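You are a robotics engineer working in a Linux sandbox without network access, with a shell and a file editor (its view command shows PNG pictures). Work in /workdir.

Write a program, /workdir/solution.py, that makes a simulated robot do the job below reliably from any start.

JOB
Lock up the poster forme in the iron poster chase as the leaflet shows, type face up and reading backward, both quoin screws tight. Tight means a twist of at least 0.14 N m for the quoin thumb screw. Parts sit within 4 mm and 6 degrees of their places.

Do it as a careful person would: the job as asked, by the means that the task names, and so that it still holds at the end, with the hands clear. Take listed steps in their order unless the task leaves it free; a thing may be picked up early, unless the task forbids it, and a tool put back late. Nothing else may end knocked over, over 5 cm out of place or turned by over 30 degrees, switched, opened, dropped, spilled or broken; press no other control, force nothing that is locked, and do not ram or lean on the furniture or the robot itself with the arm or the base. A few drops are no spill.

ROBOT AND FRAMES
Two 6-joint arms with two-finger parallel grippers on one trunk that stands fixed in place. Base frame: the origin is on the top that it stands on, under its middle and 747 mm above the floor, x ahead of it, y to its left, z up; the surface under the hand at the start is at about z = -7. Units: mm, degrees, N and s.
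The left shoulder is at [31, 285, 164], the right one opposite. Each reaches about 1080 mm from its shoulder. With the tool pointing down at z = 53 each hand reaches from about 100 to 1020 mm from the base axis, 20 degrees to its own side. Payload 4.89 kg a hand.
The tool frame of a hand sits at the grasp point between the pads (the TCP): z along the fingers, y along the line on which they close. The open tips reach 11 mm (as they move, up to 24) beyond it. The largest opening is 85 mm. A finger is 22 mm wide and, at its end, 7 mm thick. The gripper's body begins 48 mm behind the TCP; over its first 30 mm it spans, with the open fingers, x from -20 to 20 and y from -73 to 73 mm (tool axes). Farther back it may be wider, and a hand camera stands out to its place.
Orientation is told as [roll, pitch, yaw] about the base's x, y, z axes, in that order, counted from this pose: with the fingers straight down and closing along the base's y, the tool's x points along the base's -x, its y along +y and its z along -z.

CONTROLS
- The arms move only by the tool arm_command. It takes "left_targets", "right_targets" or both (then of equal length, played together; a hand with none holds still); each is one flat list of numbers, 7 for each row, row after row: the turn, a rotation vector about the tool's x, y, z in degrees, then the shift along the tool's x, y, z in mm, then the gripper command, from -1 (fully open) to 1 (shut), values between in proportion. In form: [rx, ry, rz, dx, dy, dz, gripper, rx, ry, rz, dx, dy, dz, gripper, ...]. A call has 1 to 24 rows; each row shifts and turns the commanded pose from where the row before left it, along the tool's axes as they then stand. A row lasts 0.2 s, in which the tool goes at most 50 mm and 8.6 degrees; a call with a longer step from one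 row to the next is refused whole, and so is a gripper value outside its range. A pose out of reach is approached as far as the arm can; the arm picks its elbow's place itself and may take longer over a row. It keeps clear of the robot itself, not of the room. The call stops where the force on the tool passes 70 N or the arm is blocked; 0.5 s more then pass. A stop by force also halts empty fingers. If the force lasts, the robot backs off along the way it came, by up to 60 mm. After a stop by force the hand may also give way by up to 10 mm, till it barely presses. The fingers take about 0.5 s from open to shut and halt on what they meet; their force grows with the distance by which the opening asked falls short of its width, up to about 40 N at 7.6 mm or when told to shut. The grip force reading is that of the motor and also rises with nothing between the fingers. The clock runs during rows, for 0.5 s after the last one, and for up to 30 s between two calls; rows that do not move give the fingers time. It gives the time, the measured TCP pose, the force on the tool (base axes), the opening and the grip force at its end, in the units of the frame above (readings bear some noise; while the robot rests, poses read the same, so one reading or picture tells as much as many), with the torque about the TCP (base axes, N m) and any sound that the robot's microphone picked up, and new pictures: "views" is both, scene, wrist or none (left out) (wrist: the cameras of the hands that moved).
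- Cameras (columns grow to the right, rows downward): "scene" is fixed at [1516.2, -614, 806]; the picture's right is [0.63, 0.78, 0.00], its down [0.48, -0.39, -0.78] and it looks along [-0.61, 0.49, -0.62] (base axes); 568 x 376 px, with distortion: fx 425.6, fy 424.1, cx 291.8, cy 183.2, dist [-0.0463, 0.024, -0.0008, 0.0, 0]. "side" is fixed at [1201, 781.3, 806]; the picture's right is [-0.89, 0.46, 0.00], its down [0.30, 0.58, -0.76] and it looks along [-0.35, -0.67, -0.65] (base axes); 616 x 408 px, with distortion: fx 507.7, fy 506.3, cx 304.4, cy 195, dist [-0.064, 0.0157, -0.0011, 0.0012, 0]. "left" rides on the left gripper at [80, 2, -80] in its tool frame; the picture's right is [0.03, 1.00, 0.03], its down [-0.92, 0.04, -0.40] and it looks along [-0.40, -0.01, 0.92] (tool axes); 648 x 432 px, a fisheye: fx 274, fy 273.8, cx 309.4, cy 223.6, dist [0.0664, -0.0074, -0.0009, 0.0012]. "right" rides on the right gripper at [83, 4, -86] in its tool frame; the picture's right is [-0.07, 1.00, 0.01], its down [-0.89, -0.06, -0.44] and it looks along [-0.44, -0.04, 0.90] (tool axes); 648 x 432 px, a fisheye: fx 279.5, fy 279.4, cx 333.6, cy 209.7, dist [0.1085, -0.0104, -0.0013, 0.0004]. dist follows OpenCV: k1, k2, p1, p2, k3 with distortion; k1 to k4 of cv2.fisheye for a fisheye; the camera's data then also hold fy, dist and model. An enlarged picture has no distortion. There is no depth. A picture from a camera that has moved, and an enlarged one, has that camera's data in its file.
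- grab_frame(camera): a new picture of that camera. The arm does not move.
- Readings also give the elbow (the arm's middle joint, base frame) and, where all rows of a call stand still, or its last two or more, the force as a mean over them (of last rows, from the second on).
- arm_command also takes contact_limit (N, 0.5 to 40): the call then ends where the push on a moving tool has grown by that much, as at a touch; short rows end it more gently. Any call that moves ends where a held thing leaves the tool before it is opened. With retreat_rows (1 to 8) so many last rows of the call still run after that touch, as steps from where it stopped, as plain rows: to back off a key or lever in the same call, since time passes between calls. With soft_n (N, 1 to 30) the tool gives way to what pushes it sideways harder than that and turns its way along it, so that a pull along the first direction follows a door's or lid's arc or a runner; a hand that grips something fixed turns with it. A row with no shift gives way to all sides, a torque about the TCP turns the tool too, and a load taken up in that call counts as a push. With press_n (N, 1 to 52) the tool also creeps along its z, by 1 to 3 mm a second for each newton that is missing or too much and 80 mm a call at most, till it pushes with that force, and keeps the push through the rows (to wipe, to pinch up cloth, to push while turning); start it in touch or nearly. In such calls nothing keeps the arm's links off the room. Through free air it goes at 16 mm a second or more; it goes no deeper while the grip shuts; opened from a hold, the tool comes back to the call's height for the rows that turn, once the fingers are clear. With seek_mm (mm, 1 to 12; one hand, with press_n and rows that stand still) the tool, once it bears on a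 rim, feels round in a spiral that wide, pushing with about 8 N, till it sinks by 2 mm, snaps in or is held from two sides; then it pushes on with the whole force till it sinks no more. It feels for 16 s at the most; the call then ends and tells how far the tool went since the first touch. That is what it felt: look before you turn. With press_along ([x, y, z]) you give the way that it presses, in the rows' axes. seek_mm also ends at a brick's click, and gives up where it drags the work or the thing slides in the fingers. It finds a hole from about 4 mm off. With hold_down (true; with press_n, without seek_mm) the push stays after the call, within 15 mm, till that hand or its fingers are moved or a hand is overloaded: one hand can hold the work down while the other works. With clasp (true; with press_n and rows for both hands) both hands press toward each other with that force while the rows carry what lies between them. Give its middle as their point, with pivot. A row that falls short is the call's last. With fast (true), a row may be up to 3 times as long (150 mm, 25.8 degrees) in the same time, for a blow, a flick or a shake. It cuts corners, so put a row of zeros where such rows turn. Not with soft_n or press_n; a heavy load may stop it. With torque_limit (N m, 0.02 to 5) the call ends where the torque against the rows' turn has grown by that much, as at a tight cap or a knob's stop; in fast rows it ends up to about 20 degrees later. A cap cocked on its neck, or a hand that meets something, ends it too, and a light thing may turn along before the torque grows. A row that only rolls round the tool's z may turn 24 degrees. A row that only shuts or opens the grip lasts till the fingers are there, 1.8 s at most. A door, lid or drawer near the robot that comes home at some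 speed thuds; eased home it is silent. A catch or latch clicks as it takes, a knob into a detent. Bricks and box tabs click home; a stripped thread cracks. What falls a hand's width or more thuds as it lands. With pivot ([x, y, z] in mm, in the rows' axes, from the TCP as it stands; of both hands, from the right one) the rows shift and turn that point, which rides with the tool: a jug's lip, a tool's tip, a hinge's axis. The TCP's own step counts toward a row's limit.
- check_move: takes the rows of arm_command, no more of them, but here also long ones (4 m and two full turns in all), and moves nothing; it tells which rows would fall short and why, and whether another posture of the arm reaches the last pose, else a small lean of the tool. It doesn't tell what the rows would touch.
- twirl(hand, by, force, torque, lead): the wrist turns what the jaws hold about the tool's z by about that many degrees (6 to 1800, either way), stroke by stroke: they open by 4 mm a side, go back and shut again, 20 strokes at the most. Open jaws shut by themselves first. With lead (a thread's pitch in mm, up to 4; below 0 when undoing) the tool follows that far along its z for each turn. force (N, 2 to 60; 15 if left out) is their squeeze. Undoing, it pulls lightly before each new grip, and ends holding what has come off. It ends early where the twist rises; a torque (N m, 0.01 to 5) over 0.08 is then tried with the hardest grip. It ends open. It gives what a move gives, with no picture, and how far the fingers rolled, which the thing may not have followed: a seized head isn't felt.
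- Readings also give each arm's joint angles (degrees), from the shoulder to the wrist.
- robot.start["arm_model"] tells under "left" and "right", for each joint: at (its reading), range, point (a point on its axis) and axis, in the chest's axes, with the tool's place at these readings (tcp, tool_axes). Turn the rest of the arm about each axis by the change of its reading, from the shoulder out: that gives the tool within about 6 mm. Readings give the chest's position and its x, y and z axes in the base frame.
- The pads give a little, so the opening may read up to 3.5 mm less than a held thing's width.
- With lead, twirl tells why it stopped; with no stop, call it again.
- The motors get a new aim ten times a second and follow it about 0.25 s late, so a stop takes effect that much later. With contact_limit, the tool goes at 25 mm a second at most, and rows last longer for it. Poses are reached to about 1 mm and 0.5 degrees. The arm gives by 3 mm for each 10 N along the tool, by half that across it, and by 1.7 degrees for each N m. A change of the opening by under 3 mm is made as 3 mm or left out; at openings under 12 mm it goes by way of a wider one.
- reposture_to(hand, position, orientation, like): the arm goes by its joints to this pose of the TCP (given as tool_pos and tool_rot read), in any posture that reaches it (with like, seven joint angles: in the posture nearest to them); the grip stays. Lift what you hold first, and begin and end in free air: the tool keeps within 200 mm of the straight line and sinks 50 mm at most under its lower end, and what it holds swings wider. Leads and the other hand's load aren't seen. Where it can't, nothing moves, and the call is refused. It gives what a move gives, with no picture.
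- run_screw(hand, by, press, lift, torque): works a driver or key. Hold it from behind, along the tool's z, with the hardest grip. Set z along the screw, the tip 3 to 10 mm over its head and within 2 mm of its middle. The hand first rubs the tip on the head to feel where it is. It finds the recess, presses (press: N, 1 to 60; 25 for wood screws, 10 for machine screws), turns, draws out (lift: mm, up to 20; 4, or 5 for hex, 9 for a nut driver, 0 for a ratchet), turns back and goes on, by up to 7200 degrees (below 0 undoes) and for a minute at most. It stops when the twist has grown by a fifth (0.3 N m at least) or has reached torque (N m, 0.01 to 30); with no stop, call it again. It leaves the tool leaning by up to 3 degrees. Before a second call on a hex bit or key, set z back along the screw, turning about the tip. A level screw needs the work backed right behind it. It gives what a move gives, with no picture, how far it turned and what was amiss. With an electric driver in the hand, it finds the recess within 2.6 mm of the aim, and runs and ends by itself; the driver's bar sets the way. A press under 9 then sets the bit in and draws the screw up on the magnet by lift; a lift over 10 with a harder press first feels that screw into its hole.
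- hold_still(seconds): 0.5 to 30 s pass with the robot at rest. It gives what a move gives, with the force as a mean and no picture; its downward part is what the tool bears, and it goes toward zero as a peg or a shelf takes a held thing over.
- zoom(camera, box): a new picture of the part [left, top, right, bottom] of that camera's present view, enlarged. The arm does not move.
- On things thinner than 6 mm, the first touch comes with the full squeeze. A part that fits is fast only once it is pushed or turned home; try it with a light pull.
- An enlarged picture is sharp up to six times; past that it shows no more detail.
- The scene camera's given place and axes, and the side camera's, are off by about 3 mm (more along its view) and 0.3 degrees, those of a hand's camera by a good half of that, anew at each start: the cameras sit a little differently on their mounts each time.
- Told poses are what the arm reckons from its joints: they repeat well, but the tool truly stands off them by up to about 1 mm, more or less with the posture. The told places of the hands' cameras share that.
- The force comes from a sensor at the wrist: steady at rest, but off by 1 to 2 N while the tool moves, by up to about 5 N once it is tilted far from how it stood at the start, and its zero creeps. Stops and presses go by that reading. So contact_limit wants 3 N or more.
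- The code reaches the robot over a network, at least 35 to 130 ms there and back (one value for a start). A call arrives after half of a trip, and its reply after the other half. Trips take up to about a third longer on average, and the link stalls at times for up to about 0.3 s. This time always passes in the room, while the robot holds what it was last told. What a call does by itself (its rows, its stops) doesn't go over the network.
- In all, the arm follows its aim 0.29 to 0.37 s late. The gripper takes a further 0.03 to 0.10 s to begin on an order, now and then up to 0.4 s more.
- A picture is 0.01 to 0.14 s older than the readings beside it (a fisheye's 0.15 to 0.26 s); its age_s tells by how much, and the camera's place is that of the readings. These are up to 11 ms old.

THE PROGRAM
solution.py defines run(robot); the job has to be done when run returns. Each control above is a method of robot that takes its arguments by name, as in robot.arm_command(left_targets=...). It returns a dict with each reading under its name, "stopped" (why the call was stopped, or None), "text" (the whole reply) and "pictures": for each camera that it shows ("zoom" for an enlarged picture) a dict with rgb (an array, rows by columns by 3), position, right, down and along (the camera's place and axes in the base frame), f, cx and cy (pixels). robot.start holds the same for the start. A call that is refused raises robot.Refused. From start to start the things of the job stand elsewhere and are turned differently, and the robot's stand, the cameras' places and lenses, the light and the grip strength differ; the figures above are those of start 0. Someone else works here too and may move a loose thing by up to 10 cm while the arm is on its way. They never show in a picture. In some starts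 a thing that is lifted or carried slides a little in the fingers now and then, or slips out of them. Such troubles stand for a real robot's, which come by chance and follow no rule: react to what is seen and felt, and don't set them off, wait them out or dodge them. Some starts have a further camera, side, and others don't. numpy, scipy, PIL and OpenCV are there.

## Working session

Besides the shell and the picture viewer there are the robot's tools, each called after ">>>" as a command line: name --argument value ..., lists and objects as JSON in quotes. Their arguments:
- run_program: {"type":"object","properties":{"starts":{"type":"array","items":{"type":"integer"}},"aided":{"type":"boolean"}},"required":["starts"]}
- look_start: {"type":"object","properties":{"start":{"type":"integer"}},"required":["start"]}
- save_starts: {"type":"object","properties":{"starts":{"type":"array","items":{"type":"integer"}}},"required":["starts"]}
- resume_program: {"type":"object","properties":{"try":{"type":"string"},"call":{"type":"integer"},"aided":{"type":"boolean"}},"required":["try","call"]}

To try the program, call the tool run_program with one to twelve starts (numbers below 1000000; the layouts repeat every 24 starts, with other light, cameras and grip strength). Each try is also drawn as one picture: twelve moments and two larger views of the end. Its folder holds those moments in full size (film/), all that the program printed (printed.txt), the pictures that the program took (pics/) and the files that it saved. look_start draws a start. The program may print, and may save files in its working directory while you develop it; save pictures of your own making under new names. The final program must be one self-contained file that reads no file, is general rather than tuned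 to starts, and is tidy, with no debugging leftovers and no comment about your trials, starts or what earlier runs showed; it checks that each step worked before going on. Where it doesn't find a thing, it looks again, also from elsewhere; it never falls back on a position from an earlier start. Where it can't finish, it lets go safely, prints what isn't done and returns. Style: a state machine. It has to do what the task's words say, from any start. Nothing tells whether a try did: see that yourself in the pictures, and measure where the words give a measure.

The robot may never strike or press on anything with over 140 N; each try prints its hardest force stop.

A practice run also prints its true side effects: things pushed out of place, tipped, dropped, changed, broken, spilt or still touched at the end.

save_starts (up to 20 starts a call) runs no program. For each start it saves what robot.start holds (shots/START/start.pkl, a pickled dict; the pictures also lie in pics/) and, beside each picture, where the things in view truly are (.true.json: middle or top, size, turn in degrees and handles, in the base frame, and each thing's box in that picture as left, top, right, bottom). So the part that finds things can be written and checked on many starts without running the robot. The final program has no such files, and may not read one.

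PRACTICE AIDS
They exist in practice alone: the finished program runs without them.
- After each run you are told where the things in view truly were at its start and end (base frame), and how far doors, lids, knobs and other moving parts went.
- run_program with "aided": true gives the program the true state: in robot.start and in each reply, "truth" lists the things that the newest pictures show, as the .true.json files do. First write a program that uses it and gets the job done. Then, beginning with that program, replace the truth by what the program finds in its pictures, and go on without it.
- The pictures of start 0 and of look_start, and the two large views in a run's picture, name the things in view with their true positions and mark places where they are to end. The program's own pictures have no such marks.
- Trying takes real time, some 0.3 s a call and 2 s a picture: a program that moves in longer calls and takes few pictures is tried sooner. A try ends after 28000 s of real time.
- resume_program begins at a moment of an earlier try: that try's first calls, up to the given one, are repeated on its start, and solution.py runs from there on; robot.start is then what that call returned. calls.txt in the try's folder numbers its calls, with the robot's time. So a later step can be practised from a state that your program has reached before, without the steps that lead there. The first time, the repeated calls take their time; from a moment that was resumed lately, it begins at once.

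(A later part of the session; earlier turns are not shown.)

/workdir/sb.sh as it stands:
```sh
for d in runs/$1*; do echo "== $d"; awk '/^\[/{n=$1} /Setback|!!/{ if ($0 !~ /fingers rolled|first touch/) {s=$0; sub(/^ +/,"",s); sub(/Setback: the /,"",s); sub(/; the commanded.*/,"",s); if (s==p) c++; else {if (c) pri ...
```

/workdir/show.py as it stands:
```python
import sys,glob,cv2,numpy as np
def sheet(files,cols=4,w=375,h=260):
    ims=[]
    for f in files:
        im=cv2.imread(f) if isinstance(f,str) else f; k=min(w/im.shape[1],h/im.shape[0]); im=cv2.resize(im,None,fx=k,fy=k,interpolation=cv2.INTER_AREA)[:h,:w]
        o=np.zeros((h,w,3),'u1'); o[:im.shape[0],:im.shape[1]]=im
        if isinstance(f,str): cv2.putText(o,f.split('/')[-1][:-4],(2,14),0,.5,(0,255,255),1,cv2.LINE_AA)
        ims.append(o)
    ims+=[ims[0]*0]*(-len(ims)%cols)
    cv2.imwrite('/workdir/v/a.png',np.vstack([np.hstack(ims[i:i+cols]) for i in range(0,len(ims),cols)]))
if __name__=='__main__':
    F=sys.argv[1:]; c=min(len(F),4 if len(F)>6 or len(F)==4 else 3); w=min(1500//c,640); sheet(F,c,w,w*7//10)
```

>>> run_program --starts '[168,171,172,173,174,175,176,177,178,186,188,191]'

```text
start 168: the program ran to its end; ended at 2163 s after 1179 calls; force stops 0; side effects: none; picture: runs/035_start168/film.png
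truly, at the start (base frame, mm): poster letter p middle [978.0, 9.0, 5.0], turned -169.0 degrees; poster letter r middle [1035.0, -88.0, 5.0], turned -88.0 degrees; poster letter i middle [1070.0, -278.0, 5.0], turned -137.0 degrees; poster letter n middle [797.0, -385.0, 5.0], turned 136.0 degrees; poster letter t middle [814.0, -306.0, 5.0], turned -156.0 degrees; poster letter s middle [717.0, -246.0, 5.0], turned -169.0 degrees; poster letter a middle [882.0, -384.0, 5.0], turned 33.0 degrees; poster letter l middle [749.0, -311.0, 5.0], turned -66.0 degrees; poster letter e middle [889.0, -196.0, 5.0], turned 155.0 degrees; beech furniture stick middle [864.0, 286.0, 2.0], turned 176.0 degrees; beech furniture stick middle [680.0, 167.0, 2.0], turned -79.0 degrees; brass rule middle [911.0, 153.0, 5.0], turned -2.0 degrees; red side stick middle [782.0, 174.0, 2.0], turned -79.0 degrees; steel quoin middle [731.0, 226.0, 6.0], turned -74.0 degrees; steel quoin middle [788.0, -524.0, 6.0], turned -110.0 degrees; quoin thumb screw middle [654.0, 497.0, 7.0], turned 153.0 degrees
truly, at the end (base frame, mm): poster letter p middle [737.0, -14.0, 18.0], turned 96.0 degrees; poster letter r middle [740.0, -45.0, 18.0], turned 96.0 degrees; poster letter i middle [743.0, -70.0, 18.0], turned -84.0 degrees; poster letter n middle [746.0, -95.0, 18.0], turned 96.0 degrees; poster letter t middle [749.0, -127.0, 18.0], turned 96.0 degrees; poster letter s middle [801.0, -9.0, 18.0], turned 96.0 degrees; poster letter a middle [805.0, -48.0, 18.0], turned 96.0 degrees; poster letter l middle [809.0, -84.0, 18.0], turned 96.0 degrees; poster letter e middle [813.0, -118.0, 18.0], turned 96.0 degrees; beech furniture stick middle [708.0, -73.0, 14.0], turned -84.0 degrees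; beech furniture stick middle [841.0, -59.0, 14.0], turned 96.0 degrees; brass rule middle [775.0, -66.0, 18.0], turned -84.0 degrees; red side stick middle [778.0, 16.0, 14.0], turned -175.0 degrees; steel quoin middle [774.0, 35.0, 18.0], turned 5.0 degrees; steel quoin middle [862.0, -57.0, 18.0], turned 95.0 degrees; quoin thumb screw middle [862.0, -57.0, 30.0], turned -46.0 degrees
locked {1: 4}

start 171: the program ran to its end; ended at 2162 s after 1111 calls; force stops 0; side effects: none; picture: runs/035_start171/film.png
truly, at the start (base frame, mm): poster letter p middle [905.0, -445.0, 9.0], turned 137.0 degrees; poster letter r middle [696.0, -293.0, 9.0], turned -7.0 degrees; poster letter i middle [815.0, -258.0, 9.0], turned 97.0 degrees; poster letter n middle [954.0, -318.0, 9.0], turned -137.0 degrees; poster letter t middle [800.0, -472.0, 9.0], turned -17.0 degrees; poster letter s middle [678.0, -369.0, 9.0], turned -63.0 degrees; poster letter a middle [974.0, -159.0, 9.0], turned -81.0 degrees; poster letter l middle [776.0, -321.0, 9.0], turned 5.0 degrees; poster letter e middle [983.0, -467.0, 9.0], turned -13.0 degrees; beech furniture stick middle [886.0, 147.0, 5.0], turned 90.0 degrees; beech furniture stick middle [998.0, 333.0, 5.0], turned 6.0 degrees; brass rule middle [834.0, 142.0, 9.0], turned 84.0 degrees; red side stick middle [762.0, 121.0, 5.0], turned -83.0 degrees; steel quoin middle [1041.0, -40.0, 9.0], turned 83.0 degrees; steel quoin middle [784.0, -593.0, 9.0], turned -37.0 degrees; quoin thumb screw middle [841.0, 390.0, 11.0], turned 126.0 degrees
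truly, at the end (base frame, mm): poster letter p middle [751.0, -70.0, 21.0], turned 83.0 degrees; poster letter r middle [747.0, -101.0, 21.0], turned 83.0 degrees; poster letter i middle [745.0, -124.0, 21.0], turned -97.0 degrees; poster letter n middle [742.0, -149.0, 21.0], turned 83.0 degrees; poster letter t middle [738.0, -179.0, 21.0], turned 83.0 degrees; poster letter s middle [811.0, -80.0, 21.0], turned 83.0 degrees; poster letter a middle [807.0, -117.0, 21.0], turned 83.0 degrees; poster letter l middle [803.0, -152.0, 21.0], turned 83.0 degrees; poster letter e middle [799.0, -184.0, 21.0], turned 83.0 degrees; beech furniture stick middle [712.0, -121.0, 17.0], turned -97.0 degrees; beech furniture stick middle [838.0, -135.0, 17.0], turned -97.0 degrees; brass rule middle [775.0, -128.0, 21.0], turned 83.0 degrees; red side stick middle [794.0, -52.0, 17.0], turned -7.0 degrees; steel quoin middle [795.0, -34.0, 21.0], turned 172.0 degrees; steel quoin middle [857.0, -138.0, 21.0], turned 82.0 degrees; quoin thumb screw middle [857.0, -138.0, 33.0], turned 86.0 degrees
locked {7: 5, 9: 2, 10: 2, 13: 2}

start 172: the program ran to its end; ended at 1362 s after 857 calls; force stops 0; side effects: none; picture: runs/035_start172/film.png
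truly, at the start (base frame, mm): poster letter p middle [647.0, -447.0, 2.0], turned -139.0 degrees; poster letter r middle [916.0, -357.0, 2.0], turned 9.0 degrees; poster letter i middle [997.0, -376.0, 2.0], turned 48.0 degrees; poster letter n middle [932.0, -49.0, 2.0], turned -152.0 degrees; poster letter t middle [799.0, -350.0, 2.0], turned -91.0 degrees; poster letter s middle [738.0, -449.0, 2.0], turned 9.0 degrees; poster letter a middle [940.0, -226.0, 2.0], turned 7.0 degrees; poster letter l middle [1054.0, -251.0, 2.0], turned -172.0 degrees; poster letter e middle [707.0, -357.0, 2.0], turned 131.0 degrees; beech furniture stick middle [865.0, 426.0, -1.0], turned -7.0 degrees; beech furniture stick middle [733.0, 161.0, -1.0], turned 86.0 degrees; brass rule middle [826.0, 146.0, 2.0], turned 83.0 degrees; red side stick middle [689.0, 176.0, -1.0], turned 82.0 degrees; steel quoin middle [958.0, 154.0, 3.0], turned 156.0 degrees; steel quoin middle [809.0, -573.0, 3.0], turned 128.0 degrees; quoin thumb screw middle [777.0, 178.0, 4.0], turned 68.0 degrees
truly, at the end (base frame, mm): poster letter p middle [716.0, -53.0, 15.0], turned 86.0 degrees; poster letter r middle [714.0, -85.0, 15.0], turned 86.0 degrees; poster letter i middle [712.0, -111.0, 15.0], turned 86.0 degrees; poster letter n middle [710.0, -137.0, 15.0], turned 86.0 degrees; poster letter t middle [708.0, -169.0, 15.0], turned 86.0 degrees; poster letter s middle [781.0, -61.0, 15.0], turned 86.0 degrees; poster letter a middle [778.0, -100.0, 15.0], turned 86.0 degrees; poster letter l middle [773.0, -172.0, 15.0], turned 86.0 degrees; poster letter e middle [775.0, -138.0, 15.0], turned 86.0 degrees; beech furniture stick middle [812.0, -116.0, 11.0], turned -94.0 degrees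; beech furniture stick middle [677.0, -108.0, 11.0], turned -94.0 degrees; brass rule middle [744.0, -113.0, 15.0], turned 86.0 degrees; red side stick middle [762.0, -29.0, 11.0], turned -4.0 degrees; steel quoin middle [977.0, 187.0, 3.0], turned 130.0 degrees; steel quoin middle [809.0, -573.0, 3.0], turned 128.0 degrees; quoin thumb screw middle [777.0, 178.0, 4.0], turned 68.0 degrees
Not done: the letter L is not in its place {2: 5, 7: 10, 8: 19}

start 173: the program ran to its end; ended at 1996 s after 1031 calls; force stops 0; side effects: none; picture: runs/035_start173/film.png
truly, at the start (base frame, mm): poster letter p middle [810.0, -160.0, 10.0], turned -97.0 degrees; poster letter r middle [704.0, -161.0, 10.0], turned 113.0 degrees; poster letter i middle [666.0, -444.0, 10.0], turned -52.0 degrees; poster letter n middle [961.0, -356.0, 10.0], turned 173.0 degrees; poster letter t middle [860.0, -223.0, 10.0], turned -159.0 degrees; poster letter s middle [927.0, -132.0, 10.0], turned -97.0 degrees; poster letter a middle [1054.0, -65.0, 10.0], turned 14.0 degrees; poster letter l middle [891.0, -469.0, 10.0], turned 83.0 degrees; poster letter e middle [977.0, 10.0, 10.0], turned -116.0 degrees; beech furniture stick middle [900.0, 278.0, 6.0], turned 88.0 degrees; beech furniture stick middle [798.0, 190.0, 6.0], turned 3.0 degrees; brass rule middle [729.0, 295.0, 10.0], turned 93.0 degrees; red side stick middle [694.0, 284.0, 6.0], turned 89.0 degrees; steel quoin middle [992.0, 215.0, 10.0], turned -160.0 degrees; steel quoin middle [804.0, -375.0, 10.0], turned 30.0 degrees; quoin thumb screw middle [896.0, 529.0, 11.0], turned -56.0 degrees
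truly, at the end (base frame, mm): poster letter p middle [742.0, 61.0, 21.0], turned 90.0 degrees; poster letter r middle [741.0, 31.0, 21.0], turned 90.0 degrees; poster letter i middle [741.0, 8.0, 21.0], turned 90.0 degrees; poster letter n middle [741.0, -16.0, 21.0], turned 90.0 degrees; poster letter t middle [741.0, -46.0, 21.0], turned 90.0 degrees; poster letter s middle [801.0, 58.0, 21.0], turned 90.0 degrees; poster letter a middle [801.0, 22.0, 21.0], turned 90.0 degrees; poster letter l middle [801.0, -12.0, 21.0], turned 90.0 degrees; poster letter e middle [800.0, -44.0, 21.0], turned 90.0 degrees; beech furniture stick middle [833.0, 7.0, 18.0], turned 89.0 degrees; beech furniture stick middle [709.0, 8.0, 18.0], turned 90.0 degrees; brass rule middle [771.0, 8.0, 21.0], turned 90.0 degrees; red side stick middle [782.0, 84.0, 18.0], turned 179.0 degrees; steel quoin middle [783.0, 102.0, 21.0], turned 179.0 degrees; steel quoin middle [852.0, 7.0, 21.0], turned -92.0 degrees; quoin thumb screw middle [852.0, 7.0, 33.0], turned -96.0 degrees
locked {7: 4}

start 174: the program ran to its end; ended at 1961 s after 1085 calls; force stops 0; side effects: none; picture: runs/035_start174/film.png
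truly, at the start (base frame, mm): poster letter p middle [663.0, -458.0, 2.0], turned -123.0 degrees; poster letter r middle [974.0, 11.0, 2.0], turned -100.0 degrees; poster letter i middle [683.0, -180.0, 2.0], turned 137.0 degrees; poster letter n middle [920.0, -300.0, 2.0], turned 72.0 degrees; poster letter t middle [857.0, -155.0, 2.0], turned -111.0 degrees; poster letter s middle [679.0, -327.0, 2.0], turned -150.0 degrees; poster letter a middle [765.0, -157.0, 2.0], turned -136.0 degrees; poster letter l middle [753.0, -431.0, 2.0], turned -121.0 degrees; poster letter e middle [943.0, -137.0, 2.0], turned 99.0 degrees; beech furniture stick middle [817.0, 297.0, -2.0], turned 83.0 degrees; beech furniture stick middle [742.0, 300.0, -2.0], turned 71.0 degrees; brass rule middle [950.0, 136.0, 2.0], turned 40.0 degrees; red side stick middle [668.0, 278.0, -2.0], turned 86.0 degrees; steel quoin middle [995.0, 323.0, 2.0], turned -148.0 degrees; steel quoin middle [820.0, -388.0, 2.0], turned 86.0 degrees; quoin thumb screw middle [955.0, 420.0, 3.0], turned 143.0 degrees
truly, at the end (base frame, mm): poster letter p middle [718.0, 86.0, 13.0], turned 88.0 degrees; poster letter r middle [717.0, 56.0, 13.0], turned 88.0 degrees; poster letter i middle [717.0, 33.0, 13.0], turned -92.0 degrees; poster letter n middle [716.0, 9.0, 13.0], turned 88.0 degrees; poster letter t middle [715.0, -21.0, 13.0], turned 88.0 degrees; poster letter s middle [778.0, 82.0, 13.0], turned 88.0 degrees; poster letter a middle [777.0, 46.0, 13.0], turned 88.0 degrees; poster letter l middle [776.0, 11.0, 13.0], turned 88.0 degrees; poster letter e middle [775.0, -20.0, 13.0], turned 88.0 degrees; beech furniture stick middle [684.0, 34.0, 10.0], turned -92.0 degrees; beech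 furniture stick middle [809.0, 31.0, 10.0], turned 88.0 degrees; brass rule middle [747.0, 32.0, 13.0], turned 88.0 degrees; red side stick middle [759.0, 109.0, 10.0], turned -2.0 degrees; steel quoin middle [761.0, 126.0, 13.0], turned -3.0 degrees; steel quoin middle [828.0, 30.0, 13.0], turned -93.0 degrees; quoin thumb screw middle [761.0, 126.0, 25.0], turned 106.0 degrees
locked {1: 5}

start 175: the program ran to its end; ended at 1001 s after 599 calls; force stops 0; side effects: none; picture: runs/035_start175/film.png
truly, at the start (base frame, mm): poster letter p middle [968.0, -447.0, 3.0], turned 77.0 degrees; poster letter r middle [892.0, -274.0, 3.0], turned 71.0 degrees; poster letter i middle [940.0, -205.0, 3.0], turned 146.0 degrees; poster letter n middle [795.0, -358.0, 3.0], turned -83.0 degrees; poster letter t middle [756.0, -434.0, 3.0], turned -68.0 degrees; poster letter s middle [733.0, -304.0, 3.0], turned 141.0 degrees; poster letter a middle [853.0, -526.0, 3.0], turned 74.0 degrees; poster letter l middle [974.0, -358.0, 3.0], turned -88.0 degrees; poster letter e middle [901.0, -380.0, 3.0], turned -95.0 degrees; beech furniture stick middle [971.0, 286.0, -1.0], turned -156.0 degrees; beech furniture stick middle [722.0, -510.0, -1.0], turned -16.0 degrees; brass rule middle [849.0, 136.0, 3.0], turned -82.0 degrees; red side stick middle [864.0, 431.0, -1.0], turned 165.0 degrees; steel quoin middle [1052.0, -31.0, 3.0], turned 27.0 degrees; steel quoin middle [707.0, 149.0, 3.0], turned 92.0 degrees; quoin thumb screw middle [908.0, 224.0, 4.0], turned -166.0 degrees
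truly, at the end (base frame, mm): poster letter p middle [751.0, -50.0, 14.0], turned 86.0 degrees; poster letter r middle [749.0, -79.0, 14.0], turned 86.0 degrees; poster letter i middle [747.0, -101.0, 14.0], turned -94.0 degrees; poster letter n middle [745.0, -125.0, 14.0], turned 86.0 degrees; poster letter t middle [743.0, -154.0, 14.0], turned 86.0 degrees; poster letter s middle [810.0, -56.0, 14.0], turned 86.0 degrees; poster letter a middle [807.0, -92.0, 14.0], turned 86.0 degrees; poster letter l middle [805.0, -126.0, 14.0], turned 86.0 degrees; poster letter e middle [803.0, -157.0, 14.0], turned 86.0 degrees; beech furniture stick middle [971.0, 286.0, -1.0], turned -156.0 degrees; beech furniture stick middle [716.0, -98.0, 11.0], turned 86.0 degrees; brass rule middle [777.0, -103.0, 14.0], turned -94.0 degrees; red side stick middle [779.0, 121.0, -1.0], turned 101.0 degrees; steel quoin middle [1126.0, -254.0, 3.0], turned 42.0 degrees; steel quoin middle [707.0, 149.0, 3.0], turned 92.0 degrees; quoin thumb screw middle [908.0, 224.0, 4.0], turned -166.0 degrees
Not done: the beech stick is not in its place {6: 2, 7: 2, 11: 22}

start 176: the program ran to its end; ended at 801 s after 390 calls; force stops 0; side effects: none; picture: runs/035_start176/film.png
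truly, at the start (base frame, mm): poster letter p middle [949.0, -258.0, 5.0], turned 172.0 degrees; poster letter r middle [715.0, -261.0, 5.0], turned 31.0 degrees; poster letter i middle [813.0, -298.0, 5.0], turned -108.0 degrees; poster letter n middle [952.0, 9.0, 5.0], turned 62.0 degrees; poster letter t middle [1020.0, -399.0, 5.0], turned 84.0 degrees; poster letter s middle [1009.0, -181.0, 5.0], turned 135.0 degrees; poster letter a middle [790.0, -235.0, 5.0], turned 157.0 degrees; poster letter l middle [875.0, -359.0, 5.0], turned 96.0 degrees; poster letter e middle [713.0, -396.0, 5.0], turned -179.0 degrees; beech furniture stick middle [757.0, 209.0, 1.0], turned -99.0 degrees; beech furniture stick middle [803.0, 231.0, 1.0], turned 93.0 degrees; brass rule middle [874.0, -509.0, 5.0], turned 169.0 degrees; red side stick middle [686.0, 190.0, 1.0], turned 101.0 degrees; steel quoin middle [986.0, 186.0, 5.0], turned 151.0 degrees; steel quoin middle [967.0, 321.0, 5.0], turned 32.0 degrees; quoin thumb screw middle [765.0, 482.0, 7.0], turned -37.0 degrees
truly, at the end (base frame, mm): poster letter p middle [949.0, -258.0, 5.0], turned 172.0 degrees; poster letter r middle [715.0, -261.0, 5.0], turned 31.0 degrees; poster letter i middle [813.0, -298.0, 5.0], turned -108.0 degrees; poster letter n middle [884.0, -203.0, 5.0], turned 130.0 degrees; poster letter t middle [918.0, -392.0, 5.0], turned 71.0 degrees; poster letter s middle [941.0, -198.0, 5.0], turned 114.0 degrees; poster letter a middle [790.0, -235.0, 5.0], turned 157.0 degrees; poster letter l middle [875.0, -359.0, 5.0], turned 98.0 degrees; poster letter e middle [713.0, -396.0, 5.0], turned -179.0 degrees; beech furniture stick middle [439.0, -286.0, 5.0], turned -8.0 degrees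; beech furniture stick middle [705.0, -43.0, 13.0], turned 92.0 degrees; brass rule middle [873.0, -511.0, 5.0], turned 168.0 degrees; red side stick middle [786.0, 218.0, 1.0], turned 106.0 degrees; steel quoin middle [986.0, 186.0, 5.0], turned 151.0 degrees; steel quoin middle [967.0, 321.0, 5.0], turned 32.0 degrees; quoin thumb screw middle [765.0, 482.0, 7.0], turned -37.0 degrees
Not done: the letter T is not in its place {1: 19}

start 177: the program ran to its end; ended at 1426 s after 750 calls; force stops 0; side effects: none; picture: runs/035_start177/film.png
truly, at the start (base frame, mm): poster letter p middle [340.0, -228.0, 7.0], turned 91.0 degrees; poster letter r middle [204.0, -398.0, 7.0], turned 176.0 degrees; poster letter i middle [304.0, -334.0, 7.0], turned -1.0 degrees; poster letter n middle [509.0, -456.0, 7.0], turned -139.0 degrees; poster letter t middle [246.0, -296.0, 7.0], turned 11.0 degrees; poster letter s middle [227.0, -196.0, 7.0], turned -74.0 degrees; poster letter a middle [385.0, -305.0, 7.0], turned -173.0 degrees; poster letter l middle [388.0, -433.0, 7.0], turned 102.0 degrees; poster letter e middle [390.0, -159.0, 7.0], turned -58.0 degrees; beech furniture stick middle [971.0, -325.0, 3.0], turned -17.0 degrees; beech furniture stick middle [655.0, -469.0, 3.0], turned -71.0 degrees; brass rule middle [819.0, -319.0, 7.0], turned 19.0 degrees; red side stick middle [845.0, -126.0, 3.0], turned 4.0 degrees; steel quoin middle [881.0, -411.0, 7.0], turned 169.0 degrees; steel quoin middle [108.0, -284.0, 7.0], turned -35.0 degrees; quoin thumb screw middle [769.0, -172.0, 9.0], turned 133.0 degrees
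truly, at the end (base frame, mm): poster letter p middle [597.0, -198.0, 18.0], turned 4.0 degrees; poster letter r middle [569.0, -200.0, 18.0], turned 4.0 degrees; poster letter i middle [547.0, -202.0, 18.0], turned 4.0 degrees; poster letter n middle [524.0, -203.0, 18.0], turned 4.0 degrees; poster letter t middle [495.0, -205.0, 18.0], turned 4.0 degrees; poster letter s middle [599.0, -256.0, 18.0], turned 4.0 degrees; poster letter a middle [565.0, -258.0, 18.0], turned 4.0 degrees; poster letter l middle [532.0, -260.0, 18.0], turned 4.0 degrees; poster letter e middle [501.0, -262.0, 18.0], turned 4.0 degrees; beech furniture stick middle [545.0, -171.0, 15.0], turned 4.0 degrees; beech furniture stick middle [553.0, -290.0, 15.0], turned 4.0 degrees; brass rule middle [549.0, -230.0, 18.0], turned 4.0 degrees; red side stick middle [623.0, -235.0, 15.0], turned 93.0 degrees; steel quoin middle [554.0, -308.0, 18.0], turned -177.0 degrees; steel quoin middle [640.0, -236.0, 18.0], turned -87.0 degrees; quoin thumb screw middle [640.0, -236.0, 29.0], turned -137.0 degrees
locked {}

start 178: the program ran to its end; ended at 1534 s after 833 calls; force stops 0; side effects: none; picture: runs/035_start178/film.png
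truly, at the start (base frame, mm): poster letter p middle [740.0, -526.0, 10.0], turned -71.0 degrees; poster letter r middle [637.0, -303.0, 10.0], turned 91.0 degrees; poster letter i middle [667.0, -375.0, 10.0], turned 61.0 degrees; poster letter n middle [743.0, -316.0, 10.0], turned -91.0 degrees; poster letter t middle [805.0, -429.0, 10.0], turned -1.0 degrees; poster letter s middle [654.0, -198.0, 10.0], turned -92.0 degrees; poster letter a middle [729.0, -231.0, 10.0], turned -137.0 degrees; poster letter l middle [965.0, -207.0, 10.0], turned -2.0 degrees; poster letter e middle [639.0, -487.0, 10.0], turned -88.0 degrees; beech furniture stick middle [843.0, 476.0, 6.0], turned -32.0 degrees; beech furniture stick middle [759.0, 185.0, 6.0], turned 82.0 degrees; brass rule middle [988.0, 15.0, 10.0], turned 65.0 degrees; red side stick middle [688.0, 224.0, 6.0], turned 75.0 degrees; steel quoin middle [960.0, 206.0, 10.0], turned 24.0 degrees; steel quoin middle [889.0, -432.0, 10.0], turned 100.0 degrees; quoin thumb screw middle [926.0, 57.0, 11.0], turned -29.0 degrees
truly, at the end (base frame, mm): poster letter p middle [711.0, 5.0, 22.0], turned 83.0 degrees; poster letter r middle [707.0, -27.0, 22.0], turned 83.0 degrees; poster letter i middle [704.0, -52.0, 22.0], turned 83.0 degrees; poster letter n middle [701.0, -78.0, 22.0], turned 83.0 degrees; poster letter t middle [697.0, -111.0, 22.0], turned 83.0 degrees; poster letter s middle [776.0, -5.0, 22.0], turned 83.0 degrees; poster letter a middle [771.0, -44.0, 22.0], turned 83.0 degrees; poster letter l middle [767.0, -82.0, 22.0], turned 83.0 degrees; poster letter e middle [763.0, -116.0, 22.0], turned 83.0 degrees; beech furniture stick middle [805.0, -64.0, 18.0], turned -97.0 degrees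; beech furniture stick middle [669.0, -48.0, 18.0], turned 83.0 degrees; brass rule middle [737.0, -56.0, 22.0], turned 83.0 degrees; red side stick middle [759.0, 26.0, 18.0], turned -7.0 degrees; steel quoin middle [761.0, 46.0, 23.0], turned -8.0 degrees; steel quoin middle [826.0, -67.0, 23.0], turned 82.0 degrees; quoin thumb screw middle [761.0, 46.0, 35.0], turned -60.0 degrees
locked {13: 2}

start 186: the program ran to its end; ended at 1809 s after 955 calls; force stops 0; side effects: none; picture: runs/035_start186/film.png
truly, at the start (base frame, mm): poster letter p middle [917.0, -360.0, 5.0], turned -31.0 degrees; poster letter r middle [807.0, -342.0, 5.0], turned -51.0 degrees; poster letter i middle [941.0, -430.0, 5.0], turned 170.0 degrees; poster letter n middle [888.0, -281.0, 5.0], turned 83.0 degrees; poster letter t middle [721.0, -510.0, 5.0], turned -58.0 degrees; poster letter s middle [731.0, -262.0, 5.0], turned -150.0 degrees; poster letter a middle [801.0, -244.0, 5.0], turned -21.0 degrees; poster letter l middle [949.0, -127.0, 5.0], turned -20.0 degrees; poster letter e middle [663.0, -269.0, 5.0], turned -86.0 degrees; beech furniture stick middle [747.0, 184.0, 2.0], turned 77.0 degrees; beech furniture stick middle [901.0, 87.0, 2.0], turned -83.0 degrees; brass rule middle [808.0, 209.0, 5.0], turned 101.0 degrees; red side stick middle [704.0, 214.0, 2.0], turned 86.0 degrees; steel quoin middle [830.0, 515.0, 6.0], turned 159.0 degrees; steel quoin middle [807.0, -164.0, 6.0], turned -18.0 degrees; quoin thumb screw middle [963.0, 68.0, 7.0], turned -157.0 degrees
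truly, at the end (base frame, mm): poster letter p middle [735.0, 33.0, 17.0], turned 87.0 degrees; poster letter r middle [733.0, 4.0, 17.0], turned 87.0 degrees; poster letter i middle [732.0, -18.0, 17.0], turned -93.0 degrees; poster letter n middle [731.0, -42.0, 17.0], turned 86.0 degrees; poster letter t middle [729.0, -71.0, 17.0], turned 87.0 degrees; poster letter s middle [793.0, 27.0, 17.0], turned 87.0 degrees; poster letter a middle [791.0, -8.0, 17.0], turned 87.0 degrees; poster letter l middle [789.0, -41.0, 17.0], turned 86.0 degrees; poster letter e middle [787.0, -72.0, 17.0], turned 86.0 degrees; beech furniture stick middle [701.0, -17.0, 13.0], turned -93.0 degrees; beech furniture stick middle [821.0, -24.0, 13.0], turned -94.0 degrees; brass rule middle [761.0, -20.0, 17.0], turned -93.0 degrees; red side stick middle [776.0, 53.0, 13.0], turned -4.0 degrees; steel quoin middle [775.0, 71.0, 17.0], turned 176.0 degrees; steel quoin middle [840.0, -25.0, 17.0], turned 86.0 degrees; quoin thumb screw middle [775.0, 71.0, 28.0], turned 72.0 degrees
locked {7: 3}

start 188: the program ran to its end; ended at 1193 s after 709 calls; force stops 0; side effects: none; picture: runs/035_start188/film.png
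truly, at the start (base frame, mm): poster letter p middle [877.0, -322.0, 11.0], turned 139.0 degrees; poster letter r middle [1031.0, -125.0, 11.0], turned -119.0 degrees; poster letter i middle [663.0, -343.0, 11.0], turned 45.0 degrees; poster letter n middle [861.0, -214.0, 11.0], turned 106.0 degrees; poster letter t middle [766.0, -175.0, 11.0], turned -3.0 degrees; poster letter s middle [681.0, -229.0, 11.0], turned -125.0 degrees; poster letter a middle [994.0, -47.0, 11.0], turned 98.0 degrees; poster letter l middle [801.0, -340.0, 11.0], turned -162.0 degrees; poster letter e middle [798.0, -269.0, 11.0], turned -95.0 degrees; beech furniture stick middle [840.0, 215.0, 7.0], turned 84.0 degrees; beech furniture stick middle [1015.0, 272.0, 7.0], turned -148.0 degrees; brass rule middle [959.0, 137.0, 11.0], turned -62.0 degrees; red side stick middle [785.0, 234.0, 7.0], turned 78.0 degrees; steel quoin middle [889.0, 533.0, 11.0], turned 10.0 degrees; steel quoin middle [862.0, -452.0, 11.0], turned 7.0 degrees; quoin thumb screw middle [942.0, 370.0, 13.0], turned -128.0 degrees
truly, at the end (base frame, mm): poster letter p middle [748.0, 40.0, 23.0], turned 85.0 degrees; poster letter r middle [746.0, 10.0, 22.0], turned 85.0 degrees; poster letter i middle [744.0, -13.0, 22.0], turned 85.0 degrees; poster letter n middle [742.0, -37.0, 22.0], turned 85.0 degrees; poster letter t middle [739.0, -67.0, 22.0], turned 85.0 degrees; poster letter s middle [808.0, 33.0, 22.0], turned 84.0 degrees; poster letter a middle [806.0, -4.0, 22.0], turned 85.0 degrees; poster letter l middle [802.0, -38.0, 22.0], turned 85.0 degrees; poster letter e middle [799.0, -70.0, 22.0], turned 85.0 degrees; beech furniture stick middle [711.0, -10.0, 19.0], turned -95.0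 degrees; beech furniture stick middle [971.0, 349.0, 7.0], turned -154.0 degrees; brass rule middle [774.0, -15.0, 22.0], turned -95.0 degrees; red side stick middle [724.0, 477.0, 7.0], turned 145.0 degrees; steel quoin middle [889.0, 533.0, 11.0], turned 10.0 degrees; steel quoin middle [862.0, -452.0, 11.0], turned 7.0 degrees; quoin thumb screw middle [942.0, 370.0, 13.0], turned -128.0 degrees
Not done: the beech stick is not in its place {1: 4, 7: 3, 11: 22}

start 191: the program ran to its end; ended at 2277 s after 1219 calls; force stops 0; side effects: none; picture: runs/035_start191/film.png
truly, at the start (base frame, mm): poster letter p middle [929.0, -56.0, 11.0], turned -112.0 degrees; poster letter r middle [792.0, -218.0, 11.0], turned 49.0 degrees; poster letter i middle [897.0, -371.0, 11.0], turned -94.0 degrees; poster letter n middle [866.0, -193.0, 11.0], turned -80.0 degrees; poster letter t middle [702.0, -509.0, 11.0], turned -91.0 degrees; poster letter s middle [870.0, -527.0, 11.0], turned 31.0 degrees; poster letter a middle [683.0, -242.0, 11.0], turned 24.0 degrees; poster letter l middle [752.0, -284.0, 11.0], turned 61.0 degrees; poster letter e middle [907.0, -276.0, 11.0], turned -78.0 degrees; beech furniture stick middle [1001.0, 111.0, 8.0], turned 109.0 degrees; beech furniture stick middle [777.0, 182.0, 8.0], turned 76.0 degrees; brass rule middle [736.0, 425.0, 11.0], turned 91.0 degrees; red side stick middle [685.0, 215.0, 8.0], turned -94.0 degrees; steel quoin middle [866.0, 154.0, 12.0], turned 84.0 degrees; steel quoin middle [686.0, -376.0, 12.0], turned -5.0 degrees; quoin thumb screw middle [895.0, 48.0, 13.0], turned 143.0 degrees
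truly, at the end (base frame, mm): poster letter p middle [723.0, -1.0, 24.0], turned 87.0 degrees; poster letter r middle [721.0, -32.0, 24.0], turned 87.0 degrees; poster letter i middle [719.0, -56.0, 24.0], turned -93.0 degrees; poster letter n middle [718.0, -81.0, 24.0], turned 87.0 degrees; poster letter t middle [716.0, -113.0, 24.0], turned 87.0 degrees; poster letter s middle [785.0, -7.0, 24.0], turned 87.0 degrees; poster letter a middle [783.0, -44.0, 24.0], turned 87.0 degrees; poster letter l middle [781.0, -80.0, 24.0], turned 87.0 degrees; poster letter e middle [779.0, -114.0, 24.0], turned 87.0 degrees; beech furniture stick middle [816.0, -62.0, 20.0], turned -93.0 degrees; beech furniture stick middle [686.0, -54.0, 20.0], turned 87.0 degrees; brass rule middle [751.0, -58.0, 24.0], turned -93.0 degrees; red side stick middle [767.0, 21.0, 20.0], turned 177.0 degrees; steel quoin middle [766.0, 41.0, 24.0], turned 176.0 degrees; steel quoin middle [836.0, -63.0, 24.0], turned 86.0 degrees; quoin thumb screw middle [836.0, -63.0, 36.0], turned 62.0 degrees
locked {7: 6}
```

```bash
cd /workdir; bash sb.sh 035 | cut -c1-130
```

```text
== runs/035_start168

== runs/035_start171
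[487] !! 499 stopped in row 5 (right hand): the held thing left the tool
[487] letter E has slipped out of the jaws.
[597] letter A is not where it was.
[644] !! 655 stopped in row 11 (right hand): the held thing left the tool
[644] letter S has slipped out of the jaws.
[812] !! 823 stopped in row 9 (right hand): the held thing left the tool
[812] quoin has slipped out of the jaws.
== runs/035_start172
[142] letter N does not lie as it was thought to. x2
[151] Setback: there is no room round the letter N. x2
[529] letter E is not where it was. x5
[853] Setback: no hand can get the L to its place. x15
== runs/035_start173

== runs/035_start174
[186] rule is not where it was.
[320] letter N does not lie as it was thought to.
== runs/035_start175
[119] letter N does not lie as it was thought to.
[286] rule is not where it was.
[595] quoin is out of reach. x3
== runs/035_start176
[149] !! 157 heard: thud stopped in row 8 (right hand): the held thing left the tool
[149] beech stick has slipped out of the jaws.
[231] letter N is not where it was.
[381] Setback: there is nowhere to put the beech stick down. x11
== runs/035_start177
[117] letter N does not lie as it was thought to.
[423] beech stick is not where it was.
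== runs/035_start178
[555] !! 564 stopped in row 3 (right hand): the held thing left the tool
[555] quoin has slipped out of the jaws.
== runs/035_start186

== runs/035_start188
[210] letter T is not where it was.
[436] !! 449 stopped in row 7 (right hand): the held thing left the tool
[436] side stick has slipped out of the jaws.
[704] beech stick is out of reach. x3
== runs/035_start191
```

```bash
cd /workdir && awk -v a=425 -v z=660 '/^\[/{n=substr($1,2)+0} n>=a&&n<=z' runs/035_start172/log.txt | cut -c1-110 | grep -v "hold \|grip " | head -120
```

```text
[425] RAKE E t 625.4
  beech stick left 584 6 stage
  see beech stick 0.88 moved 0.8 0.9 0.1 at 546.1 -15.0
  lowered -0.3 off 0.1 0.3 -0.3 F -0.7 -0.8 1.2
[445] RAKE E t 670.2
  beech stick right 248 0 rake
  see beech stick 0.91 moved -0.5 -0.3 -0.1 at 279.6 4.2
[457] RAKE None t 713.5
  see L 0.80 moved -0.2 0.5 -0.1 at -94.0 -286.2
  swept L right beech stick 14 64 err 0.2 -0.1 -0.3 to 1041 -302 160
[470] SEARCH L t 735.8
  see A 0.87 moved 0.2 0.4 -0.2 at -114.2 -171.1
  perches 0.49 0.52 0.53 0.53 0.57 0.57
  see A 0.85 moved 0.1 -0.1 0.1 at -114.3 -171.1
  found 1044 -303 -10 162 1.00
[479] RAKE None t 768.0
  see L 0.72 moved 0.1 0.5 -0.0 at -146.1 -279.8
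  swept L right beech stick 20 96 err -0.8 -0.0 1.4 to 1015 -281 -175
[491] SEARCH L t 786.4
  see A 0.87 moved -0.1 -0.0 0.1 at -114.3 -171.1
  perches 0.36 0.36 0.38 0.38 0.42 0.45
  see A 0.88 moved 0.1 0.5 0.1 at -113.8 -171.1
  found 1013 -281 -10 180 1.00
[500] RAKE None t 828.2
  see L 0.75 moved 0.3 -0.3 -0.1 at -127.3 -247.6
  swept L right beech stick 92 128 err -1.2 0.3 0.6 to 900 -314 -163
[512] SEARCH L t 849.7
  see A 0.86 moved 0.1 -0.5 -0.0 at -114.2 -171.3
  found 792 -353 -10 130 1.00
[518] RAKE None t 859.7
  lowered 0.4 off -0.6 -0.2 0.4 F 1.6 1.2 -0.5
[529] PLAN E t 881.1
  E right 17 0 in
  see E -0.48 moved -0.5 5.3 -5.3 at -184.3 54.0
Setback: the letter E is not where it was.
[532] RECOVER E t 885.1
[533] SEARCH E t 886.8
  see L 0.71 moved 0.0 -0.1 -0.4 at -214.2 -32.3
  lead 0.88 0.75 0.13
  see S 0.88 moved -0.1 -0.4 -0.3 at -391.2 14.8
  found 898 -311 -10 -165 1.00
[539] PLAN E t 893.0
  E right 15 0 in
  see E 0.44 moved 0.7 0.1 0.2 at -130.3 -135.8
Setback: the letter E is not where it was.
[542] RECOVER E t 899.3
[543] SEARCH E t 900.8
  see L 0.68 moved 0.0 -0.2 0.2 at -214.4 -32.3
  see A 0.84 moved -0.3 -0.1 -0.0 at -114.4 -171.0
  found 898 -311 -10 -165 1.00
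[549] PLAN E t 909.6
  E right 19 0 in
  see E 0.43 moved -2.7 -0.2 -0.2 at -130.9 -132.4
Setback: the letter E is not where it was.
[552] RECOVER E t 915.3
[553] SEARCH E t 916.9
  see L 0.67 moved 0.0 0.1 0.0 at -214.3 -32.3
  see A 0.86 moved 0.2 0.0 -0.2 at -114.3 -171.2
  found 898 -311 -10 -165 1.00
[559] PLAN E t 925.2
  E right 52 18 in
  see E 0.28 moved 1.6 0.0 -0.3 at -130.4 -136.3
Setback: the letter E is not where it was.
[562] RECOVER E t 931.1
[563] SEARCH E t 932.6
  see L 0.70 moved -0.0 0.0 0.3 at -214.3 -32.3
  see A 0.86 moved -0.2 0.1 0.0 at -114.2 -171.0
  perches 0.43 0.44 0.45 0.47 0.47 0.54
  see L 0.72 moved 0.1 0.5 -0.2 at -213.8 -32.3
  see A 0.86 moved 0.1 0.6 0.1 at -113.6 -171.1
  found 897 -311 -10 -165 1.00
[573] PLAN E t 974.4
  E right 55 18 in
  see E 0.47 moved -1.1 -0.2 -0.3 at -130.5 -132.6
  lowered -3.2 off 0.3 0.5 -3.2 F -0.7 1.0 0.0
  slid 2.0 -15.2 -2.1 F -0.3 1.0 -0.1
  see E 0.48 moved 1.1 -2.3 -0.3 at -0.2 -16.5
[601] PUSH E t 1018.9
  pushed False open 0 18.6 19.9 F 4.5 -0.6 -0.7
  see E 0.34 moved -0.0 0.1 0.4 at -0.2 0.0
Setback: the letter E is not where it was.
[610] RECOVER E t 1032.3
[610] SEARCH E t 1032.3
  found 773 -172 3 86 1.00
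[616] PLAN L t 1039.2
  L right 16 0 in
  see L 0.57 moved 0.2 -1.0 0.3 at -214.8 -32.6
  lowered 0.8 off 0.0 -0.7 0.8 F 0.0 0.2 0.2
  slid -0.5 -15.9 2.0 F -0.4 0.6 -0.3
  see L 0.58 moved 0.4 -0.4 0.1 at -0.9 -16.3
[640] PUSH L t 1072.4
  pushed False open 0 18.3 19.7 F 3.5 0.0 -0.7
  see L 0.59 moved -0.5 -0.1 -0.2 at -1.0 0.5
[651] PLAN A t 1087.1
  A right 50 18 in
  see A 0.65 moved 1.4 -1.1 -0.1 at -114.6 -172.6
  lowered 8.1 off 0.6 0.3 8.1 F 1.4 0.9 -1.0
  lowered -0.0 off -0.3 0.1 -0.0 F 1.4 -0.2 0.1
  slid 3.6 -16.0 0.4 F 1.4 0.5 -0.8
  see A 0.61 moved 0.7 -2.1 -0.0 at 1.6 -16.9
```

```bash
cd /workdir && cat dv.py; cat src/20_models.py | cut -c1-140 | sed -n 1,144p
```

```text
from off import *
import show
def dv(run,a,z,kinds=None,n=12,zoom=60,cols=6):
    b=world(int(run.split('start')[1]),snap(run)).bench; ims=[]
    for d in dumps(run):
        if not a<=d[1]<=z or kinds and d[3] not in kinds: continue
        sh=SHAPES[d[3]].scaled(b.scale); T=d[4]@d[5] if d[0]=='hold' else d[4]; v=d[2]
        uv=v.project(sh.hull.at(T).grown(zoom/3).points(1e3)); c=(uv.min(0)+uv.max(0))/2; h=np.ptp(uv,axis=0).max()/2; k=125/h
        im=draw(v,[(sh,T)],k); im=cv2.getRectSubPix(im,(250,250),tuple(map(float,c*k))); cv2.putText(im,f'{d[0]} {d[1]}',(2,14),0,.5,(0,255,255),1); ims.append(im)
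    show.sheet(ims[:n],cols,250,250)
if __name__=='__main__': dv(sys.argv[1],int(sys.argv[2]),int(sys.argv[3]),sys.argv[4:])
# ----------------------------------------------------------------------------
# Shapes of the things, at their nominal size; z = 0 is where they stand
# ----------------------------------------------------------------------------
class Shape:
    """Solid boxes, and points along the edges that show in a picture.

    The last edges may have `sides`: directions from which alone they show.
    """

    def __init__(self, solids, edges, sides=()):
        self.solids, self.edges = solids, np.array(edges, float)
        self.sides = np.vstack([np.zeros((len(edges) - len(sides), 3)), np.reshape(sides, (-1, 3))])
        weights = np.minimum(norm(self.edges[:, 1] - self.edges[:, 0]), 50)
        ends = np.cumsum(weights)
        along = (np.arange(300) + 0.5) * ends[-1] / 300
        which = np.searchsorted(ends, along)
        spans = self.edges[which, 1] - self.edges[which, 0]
        self.tangents, self.facings = unit(spans), self.sides[which]
        self.points = self.edges[which, 1] - spans * ((ends[which] - along) / weights[which])[:, None]
        self.hull = Box.between(self.edges.min((0, 1)), self.edges.max((0, 1)))
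        self.size = 2 * self.hull.half

    def scaled(self, scale):
        solids = [Box(shift((scale - 1) * box.pose[:3, 3]) @ box.pose, scale * box.half) for box in self.solids]
        return Shape(solids, scale * self.edges, self.sides)

    def at(self, pose):
        return Shape([box.at(pose) for box in self.solids], carry(pose, self.edges), self.sides @ pose[:3, :3].T)

    def upper_half(self):
        return Shape(self.solids, self.edges[self.edges[..., 2].min(1) > self.hull.pose[2, 3] - 1])


def loop(corners):
    return list(zip(corners, np.roll(corners, -1, 0)))


def rectangle(length, width, z, y=0.0):
    return loop(np.array([[-1, -1, 0], [1, -1, 0], [1, 1, 0], [-1, 1, 0]]) * [length / 2, width / 2, 0] + [0, y, z])


def circle(radius, z):
    return loop([radius * toward(angle) + z * Z for angle in range(0, 360, 10)])


def drum(radius, bottom, top):
    return [Box.standing(1.88 * radius, 0.6 * radius, bottom, top).at(turn(Z * yaw)) for yaw in range(0, 180, 36)]


def boxy(*boxes, solids=(), edges=()):
    return Shape([*boxes, *solids], [*(edge for box in boxes for edge in box.edges()), *edges])


BODY, SHOULDER, TYPE_HIGH = 50.0, 20.0, 23.3
WIDTHS = dict(T=29.1, N=33.2, I=16.8, R=31.0, P=30.0, E=33.5, L=32.0, A=39.0, S=35.6)
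GLYPHS = dict(
    T=[[-12.5, 23, -12.5, 14.2, -5.7, 14.2, -5.7, -23, 5.7, -23, 5.7, 14.2, 12.5, 14.2, 12.5, 23]],
    N=[[-14.6, 23, -14.6, -23, -3.1, -23, 2.9, -0.2, 2.9, -23, 14.6, -23, 14.6, 23, 2.4, 23, -3.1, 1.2, -3.1, 23]],
    I=[[-6.4, 23, -6.4, -23, 6.4, -23, 6.4, 23]],
    R=[[13.5, 23, -6.1, 23, -10.1, 21.6, -12.5, 18.5, -13.5, 13.5, -13.4, 6.3, -11.7, 2.8, -8.6, 1.1, -11.6, -0.5,
        -12.8, -3.7, -12.8, -23, -1.9, -23, -1.9, -3.2, -0.2, -2, 2.3, -2, 2.3, -23, 13.5, -23],
       [2.3, 14.6, -1.5, 14.6, -2.7, 13.3, -2.6, 7.7, -1.3, 6.2, 2.3, 6]],
    P=[[13, 23, -2.4, 23, -7.1, 22.1, -10.7, 19.2, -12.9, 13.9, -13, 5.3, -11, -1.5, -6.3, -4.6, 2.5, -5, 2.5, -23,
        13, -23], [2.5, 14.7, -1, 14.4, -2.4, 12, -2.4, 6.4, -1.1, 3.9, 2.5, 3.4]],
    E=[[14.8, 23, -13.9, 23, -13.9, 14.2, 0.2, 14.2, 0.2, 5.2, -13.3, 5.2, -13.3, -3.5, 0.2, -3.5, 0.2, -14.1,
        -14.8, -14.1, -14.8, -23, 14.8, -23]],
    L=[[14, 23, 0.1, 23, 0.1, -15.2, -14, -15.2, -14, -23, 14, -23]],
    A=[[11.1, 23, -11.3, 23, -17.5, -23, -5.1, -23, -4.1, -15.6, 3.8, -15.6, 4.7, -23, 17.5, -23],
       [0, 17.6, 2.9, -8.2, -3.1, -8.2]],
    S=[[0.4, 23.2, -8.2, 21.9, -12.7, 18.9, -14.9, 14.4, -15.4, 9.7, -2.3, 9.7, -2.3, 14, 0.4, 15.1, 3.7, 13.4,
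        2.5, 9.9, -8.6, 2.3, -13.2, -1.3, -15.8, -6.4, -15.6, -13.7, -12.8, -19.3, -7.6, -22.3, -0.1, -23.1,
        8, -21.9, 12.6, -19.4, 15.4, -14.6, 15.8, -5.7, 3.1, -5.7, 2.9, -13.4, 0.2, -15, -3.1, -13.6, -2.8, -8.4,
        -0.5, -5.3, 9.6, 1.7, 13.5, 4.9, 15.7, 9.9, 15.4, 15.2, 12.5, 19.8, 7.6, 22.3]])
LOW, BOSS_RADIUS, BOSS_TOP = 16.0, 7.5, 24.0
HEAD_RADIUS, STEM, SCREW_TOP, FREE_DEPTH, PITCH = 12.4, 13.5, 27.0, 6.9, 1.0
INSIDE, WALL, PLATE, PLATE_THICKNESS = np.array([179.6, 169.3]), 18.0, np.array([249.2, 234.8]), 12.0
CARD_WIDTH, CARD_DEPTH, CARD_SLANT, CARD_LEAN = 420.0, 194.0, 303.5, 30.2


def letter(name):
    """A letter's body, with the outline of its relief: the foot of its near walls and the top of its far ones."""
    body, edges, sides = Box.standing(WIDTHS[name], BODY, 0, SHOULDER), [], []
    for index, flat_list in enumerate(GLYPHS[name]):
        outline = np.reshape(flat_list, (-1, 2)).astype(np.float32)
        sense = np.sign(cv2.contourArea(outline, oriented=True)) * (-1 if index else 1)
        for z, side in ((SHOULDER, sense), (TYPE_HIGH, -sense)):
            for one, other in loop(np.insert(outline, 2, z, 1)):
                edges.append((one, other))
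                sides.append(side * np.cross(other - one, Z))
    return Shape([body], [*body.edges(), *edges], sides)


def chase():
    """The chase with its clamps, from the middle of its bed: x to the leaflet's right, y to the head."""
    (a, b), outside = INSIDE / 2, INSIDE + 2 * WALL
    walls = [Box.between([side * a, -b - WALL, 0], [side * (a + WALL), b + WALL, LOW]) for side in (-1, 1)]
    walls += [Box.between([-a, side * b, 0], [a, side * (b + WALL), LOW]) for side in (-1, 1)]
    walls += [Box.between([side * (a + WALL), y - 11, 0], [side * (a + WALL + 16), y + 11, 14])
              for side in (-1, 1) for y in (-60, 60)]
    edges = [*rectangle(*(INSIDE + 0.1), 1.3), *rectangle(*(INSIDE + 0.7), LOW), *rectangle(*(outside - 0.5), LOW),
             *rectangle(*PLATE, 0)]
    return Shape([*walls, Box.standing(*PLATE, -PLATE_THICKNESS, 0)], edges)


def card():
    """A standing card, from the middle of its lower edge; it leans toward x."""
    face = Box.standing(0.5, CARD_WIDTH, 0, CARD_SLANT).at(shift(3.5 * Z) @ turn(Y * CARD_LEAN))
    foot = Box.standing(CARD_DEPTH, CARD_WIDTH, 0, 3.5).at(shift(X * CARD_DEPTH / 2))
    struts = [Box.between([-40, y - 4, 0], [0, y + 4, 200]).at(shift(X * CARD_DEPTH) @ turn(Y * -24))
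              for y in (-126, 126)]
    edges = loop(face.points(1e3)[[0, 1, 3, 2]]) + loop(foot.points(1e3)[[3, 7, 5, 1]])[:3]
    return Shape([face, foot, *struts], edges)


SHAPES = {
    **{name: letter(name) for name in GLYPHS},
    "beech stick": boxy(Box.standing(141.2, 17, 0, LOW)),
    "side stick": boxy(Box.standing(167.3, 16, 0, LOW)),
    "rule": boxy(Box.standing(141.2, 12, 0, SHOULDER), edges=rectangle(141.2, 4, TYPE_HIGH)[1::2]),
    "quoin": boxy(Box.standing(140, 20, 0, LOW), solids=drum(BOSS_RADIUS, LOW, BOSS_TOP),
                  edges=circle(BOSS_RADIUS, BOSS_TOP) + circle(3.35, BOSS_TOP)),
    "screw": Shape([*drum(HEAD_RADIUS, STEM, SCREW_TOP), Box.standing(4, 4, 0, STEM)],
                   circle(HEAD_RADIUS, SCREW_TOP) + circle(HEAD_RADIUS, STEM) + circle(3, 0)
                   + [([x, 0, STEM], [x, 0, SCREW_TOP]) for x in (-HEAD_RADIUS, HEAD_RADIUS)]
                   + [([x, 0, 0], [x, 0, STEM]) for x in (-3, 3)]),
    "block": boxy(Box.standing(93.5, 35.6, 0, 21)),
}
CHASE, CARD = chase(), card()

# The turns that lay a thing on each face on which it can rest, upright first
FACES = {
    **{name: [0 * X, 90 * Y, -90 * Y, 180 * Y, 90 * X, -90 * X] for name in GLYPHS},
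    "beech stick": [0 * X], "side stick": [0 * X], "rule": [0 * X, 90 * X], "quoin": [0 * X, 90 * X],
    "screw": [0 * X, 55 * X, 90 * X, 180 * X], "block": [0 * X, 90 * X],
}
# The least and the most redness and yellowness of each material
TINTS = {
    "black ink": [(-0.2, -0.2), (0.22, 0.2)], "red ink": [(0.25, -0.2), (2, 0.3)], "wood": [(-0.1, 0.12), (0.5, 1)],
    "beech stick": [(-0.08, 0.03), (0.2, 0.28)], "side stick": [(0.3, -0.2), (2, 0.3)],
    "rule": [(-0.1, 0.17), (0.5, 2)], "quoin": [(-0.4, -0.4), (0.1, 0.06)],
    "screw": [(-0.05, 0.12), (0.6, 2)], "block": [(-0.08, 0.05), (0.3, 0.5)],
}
```

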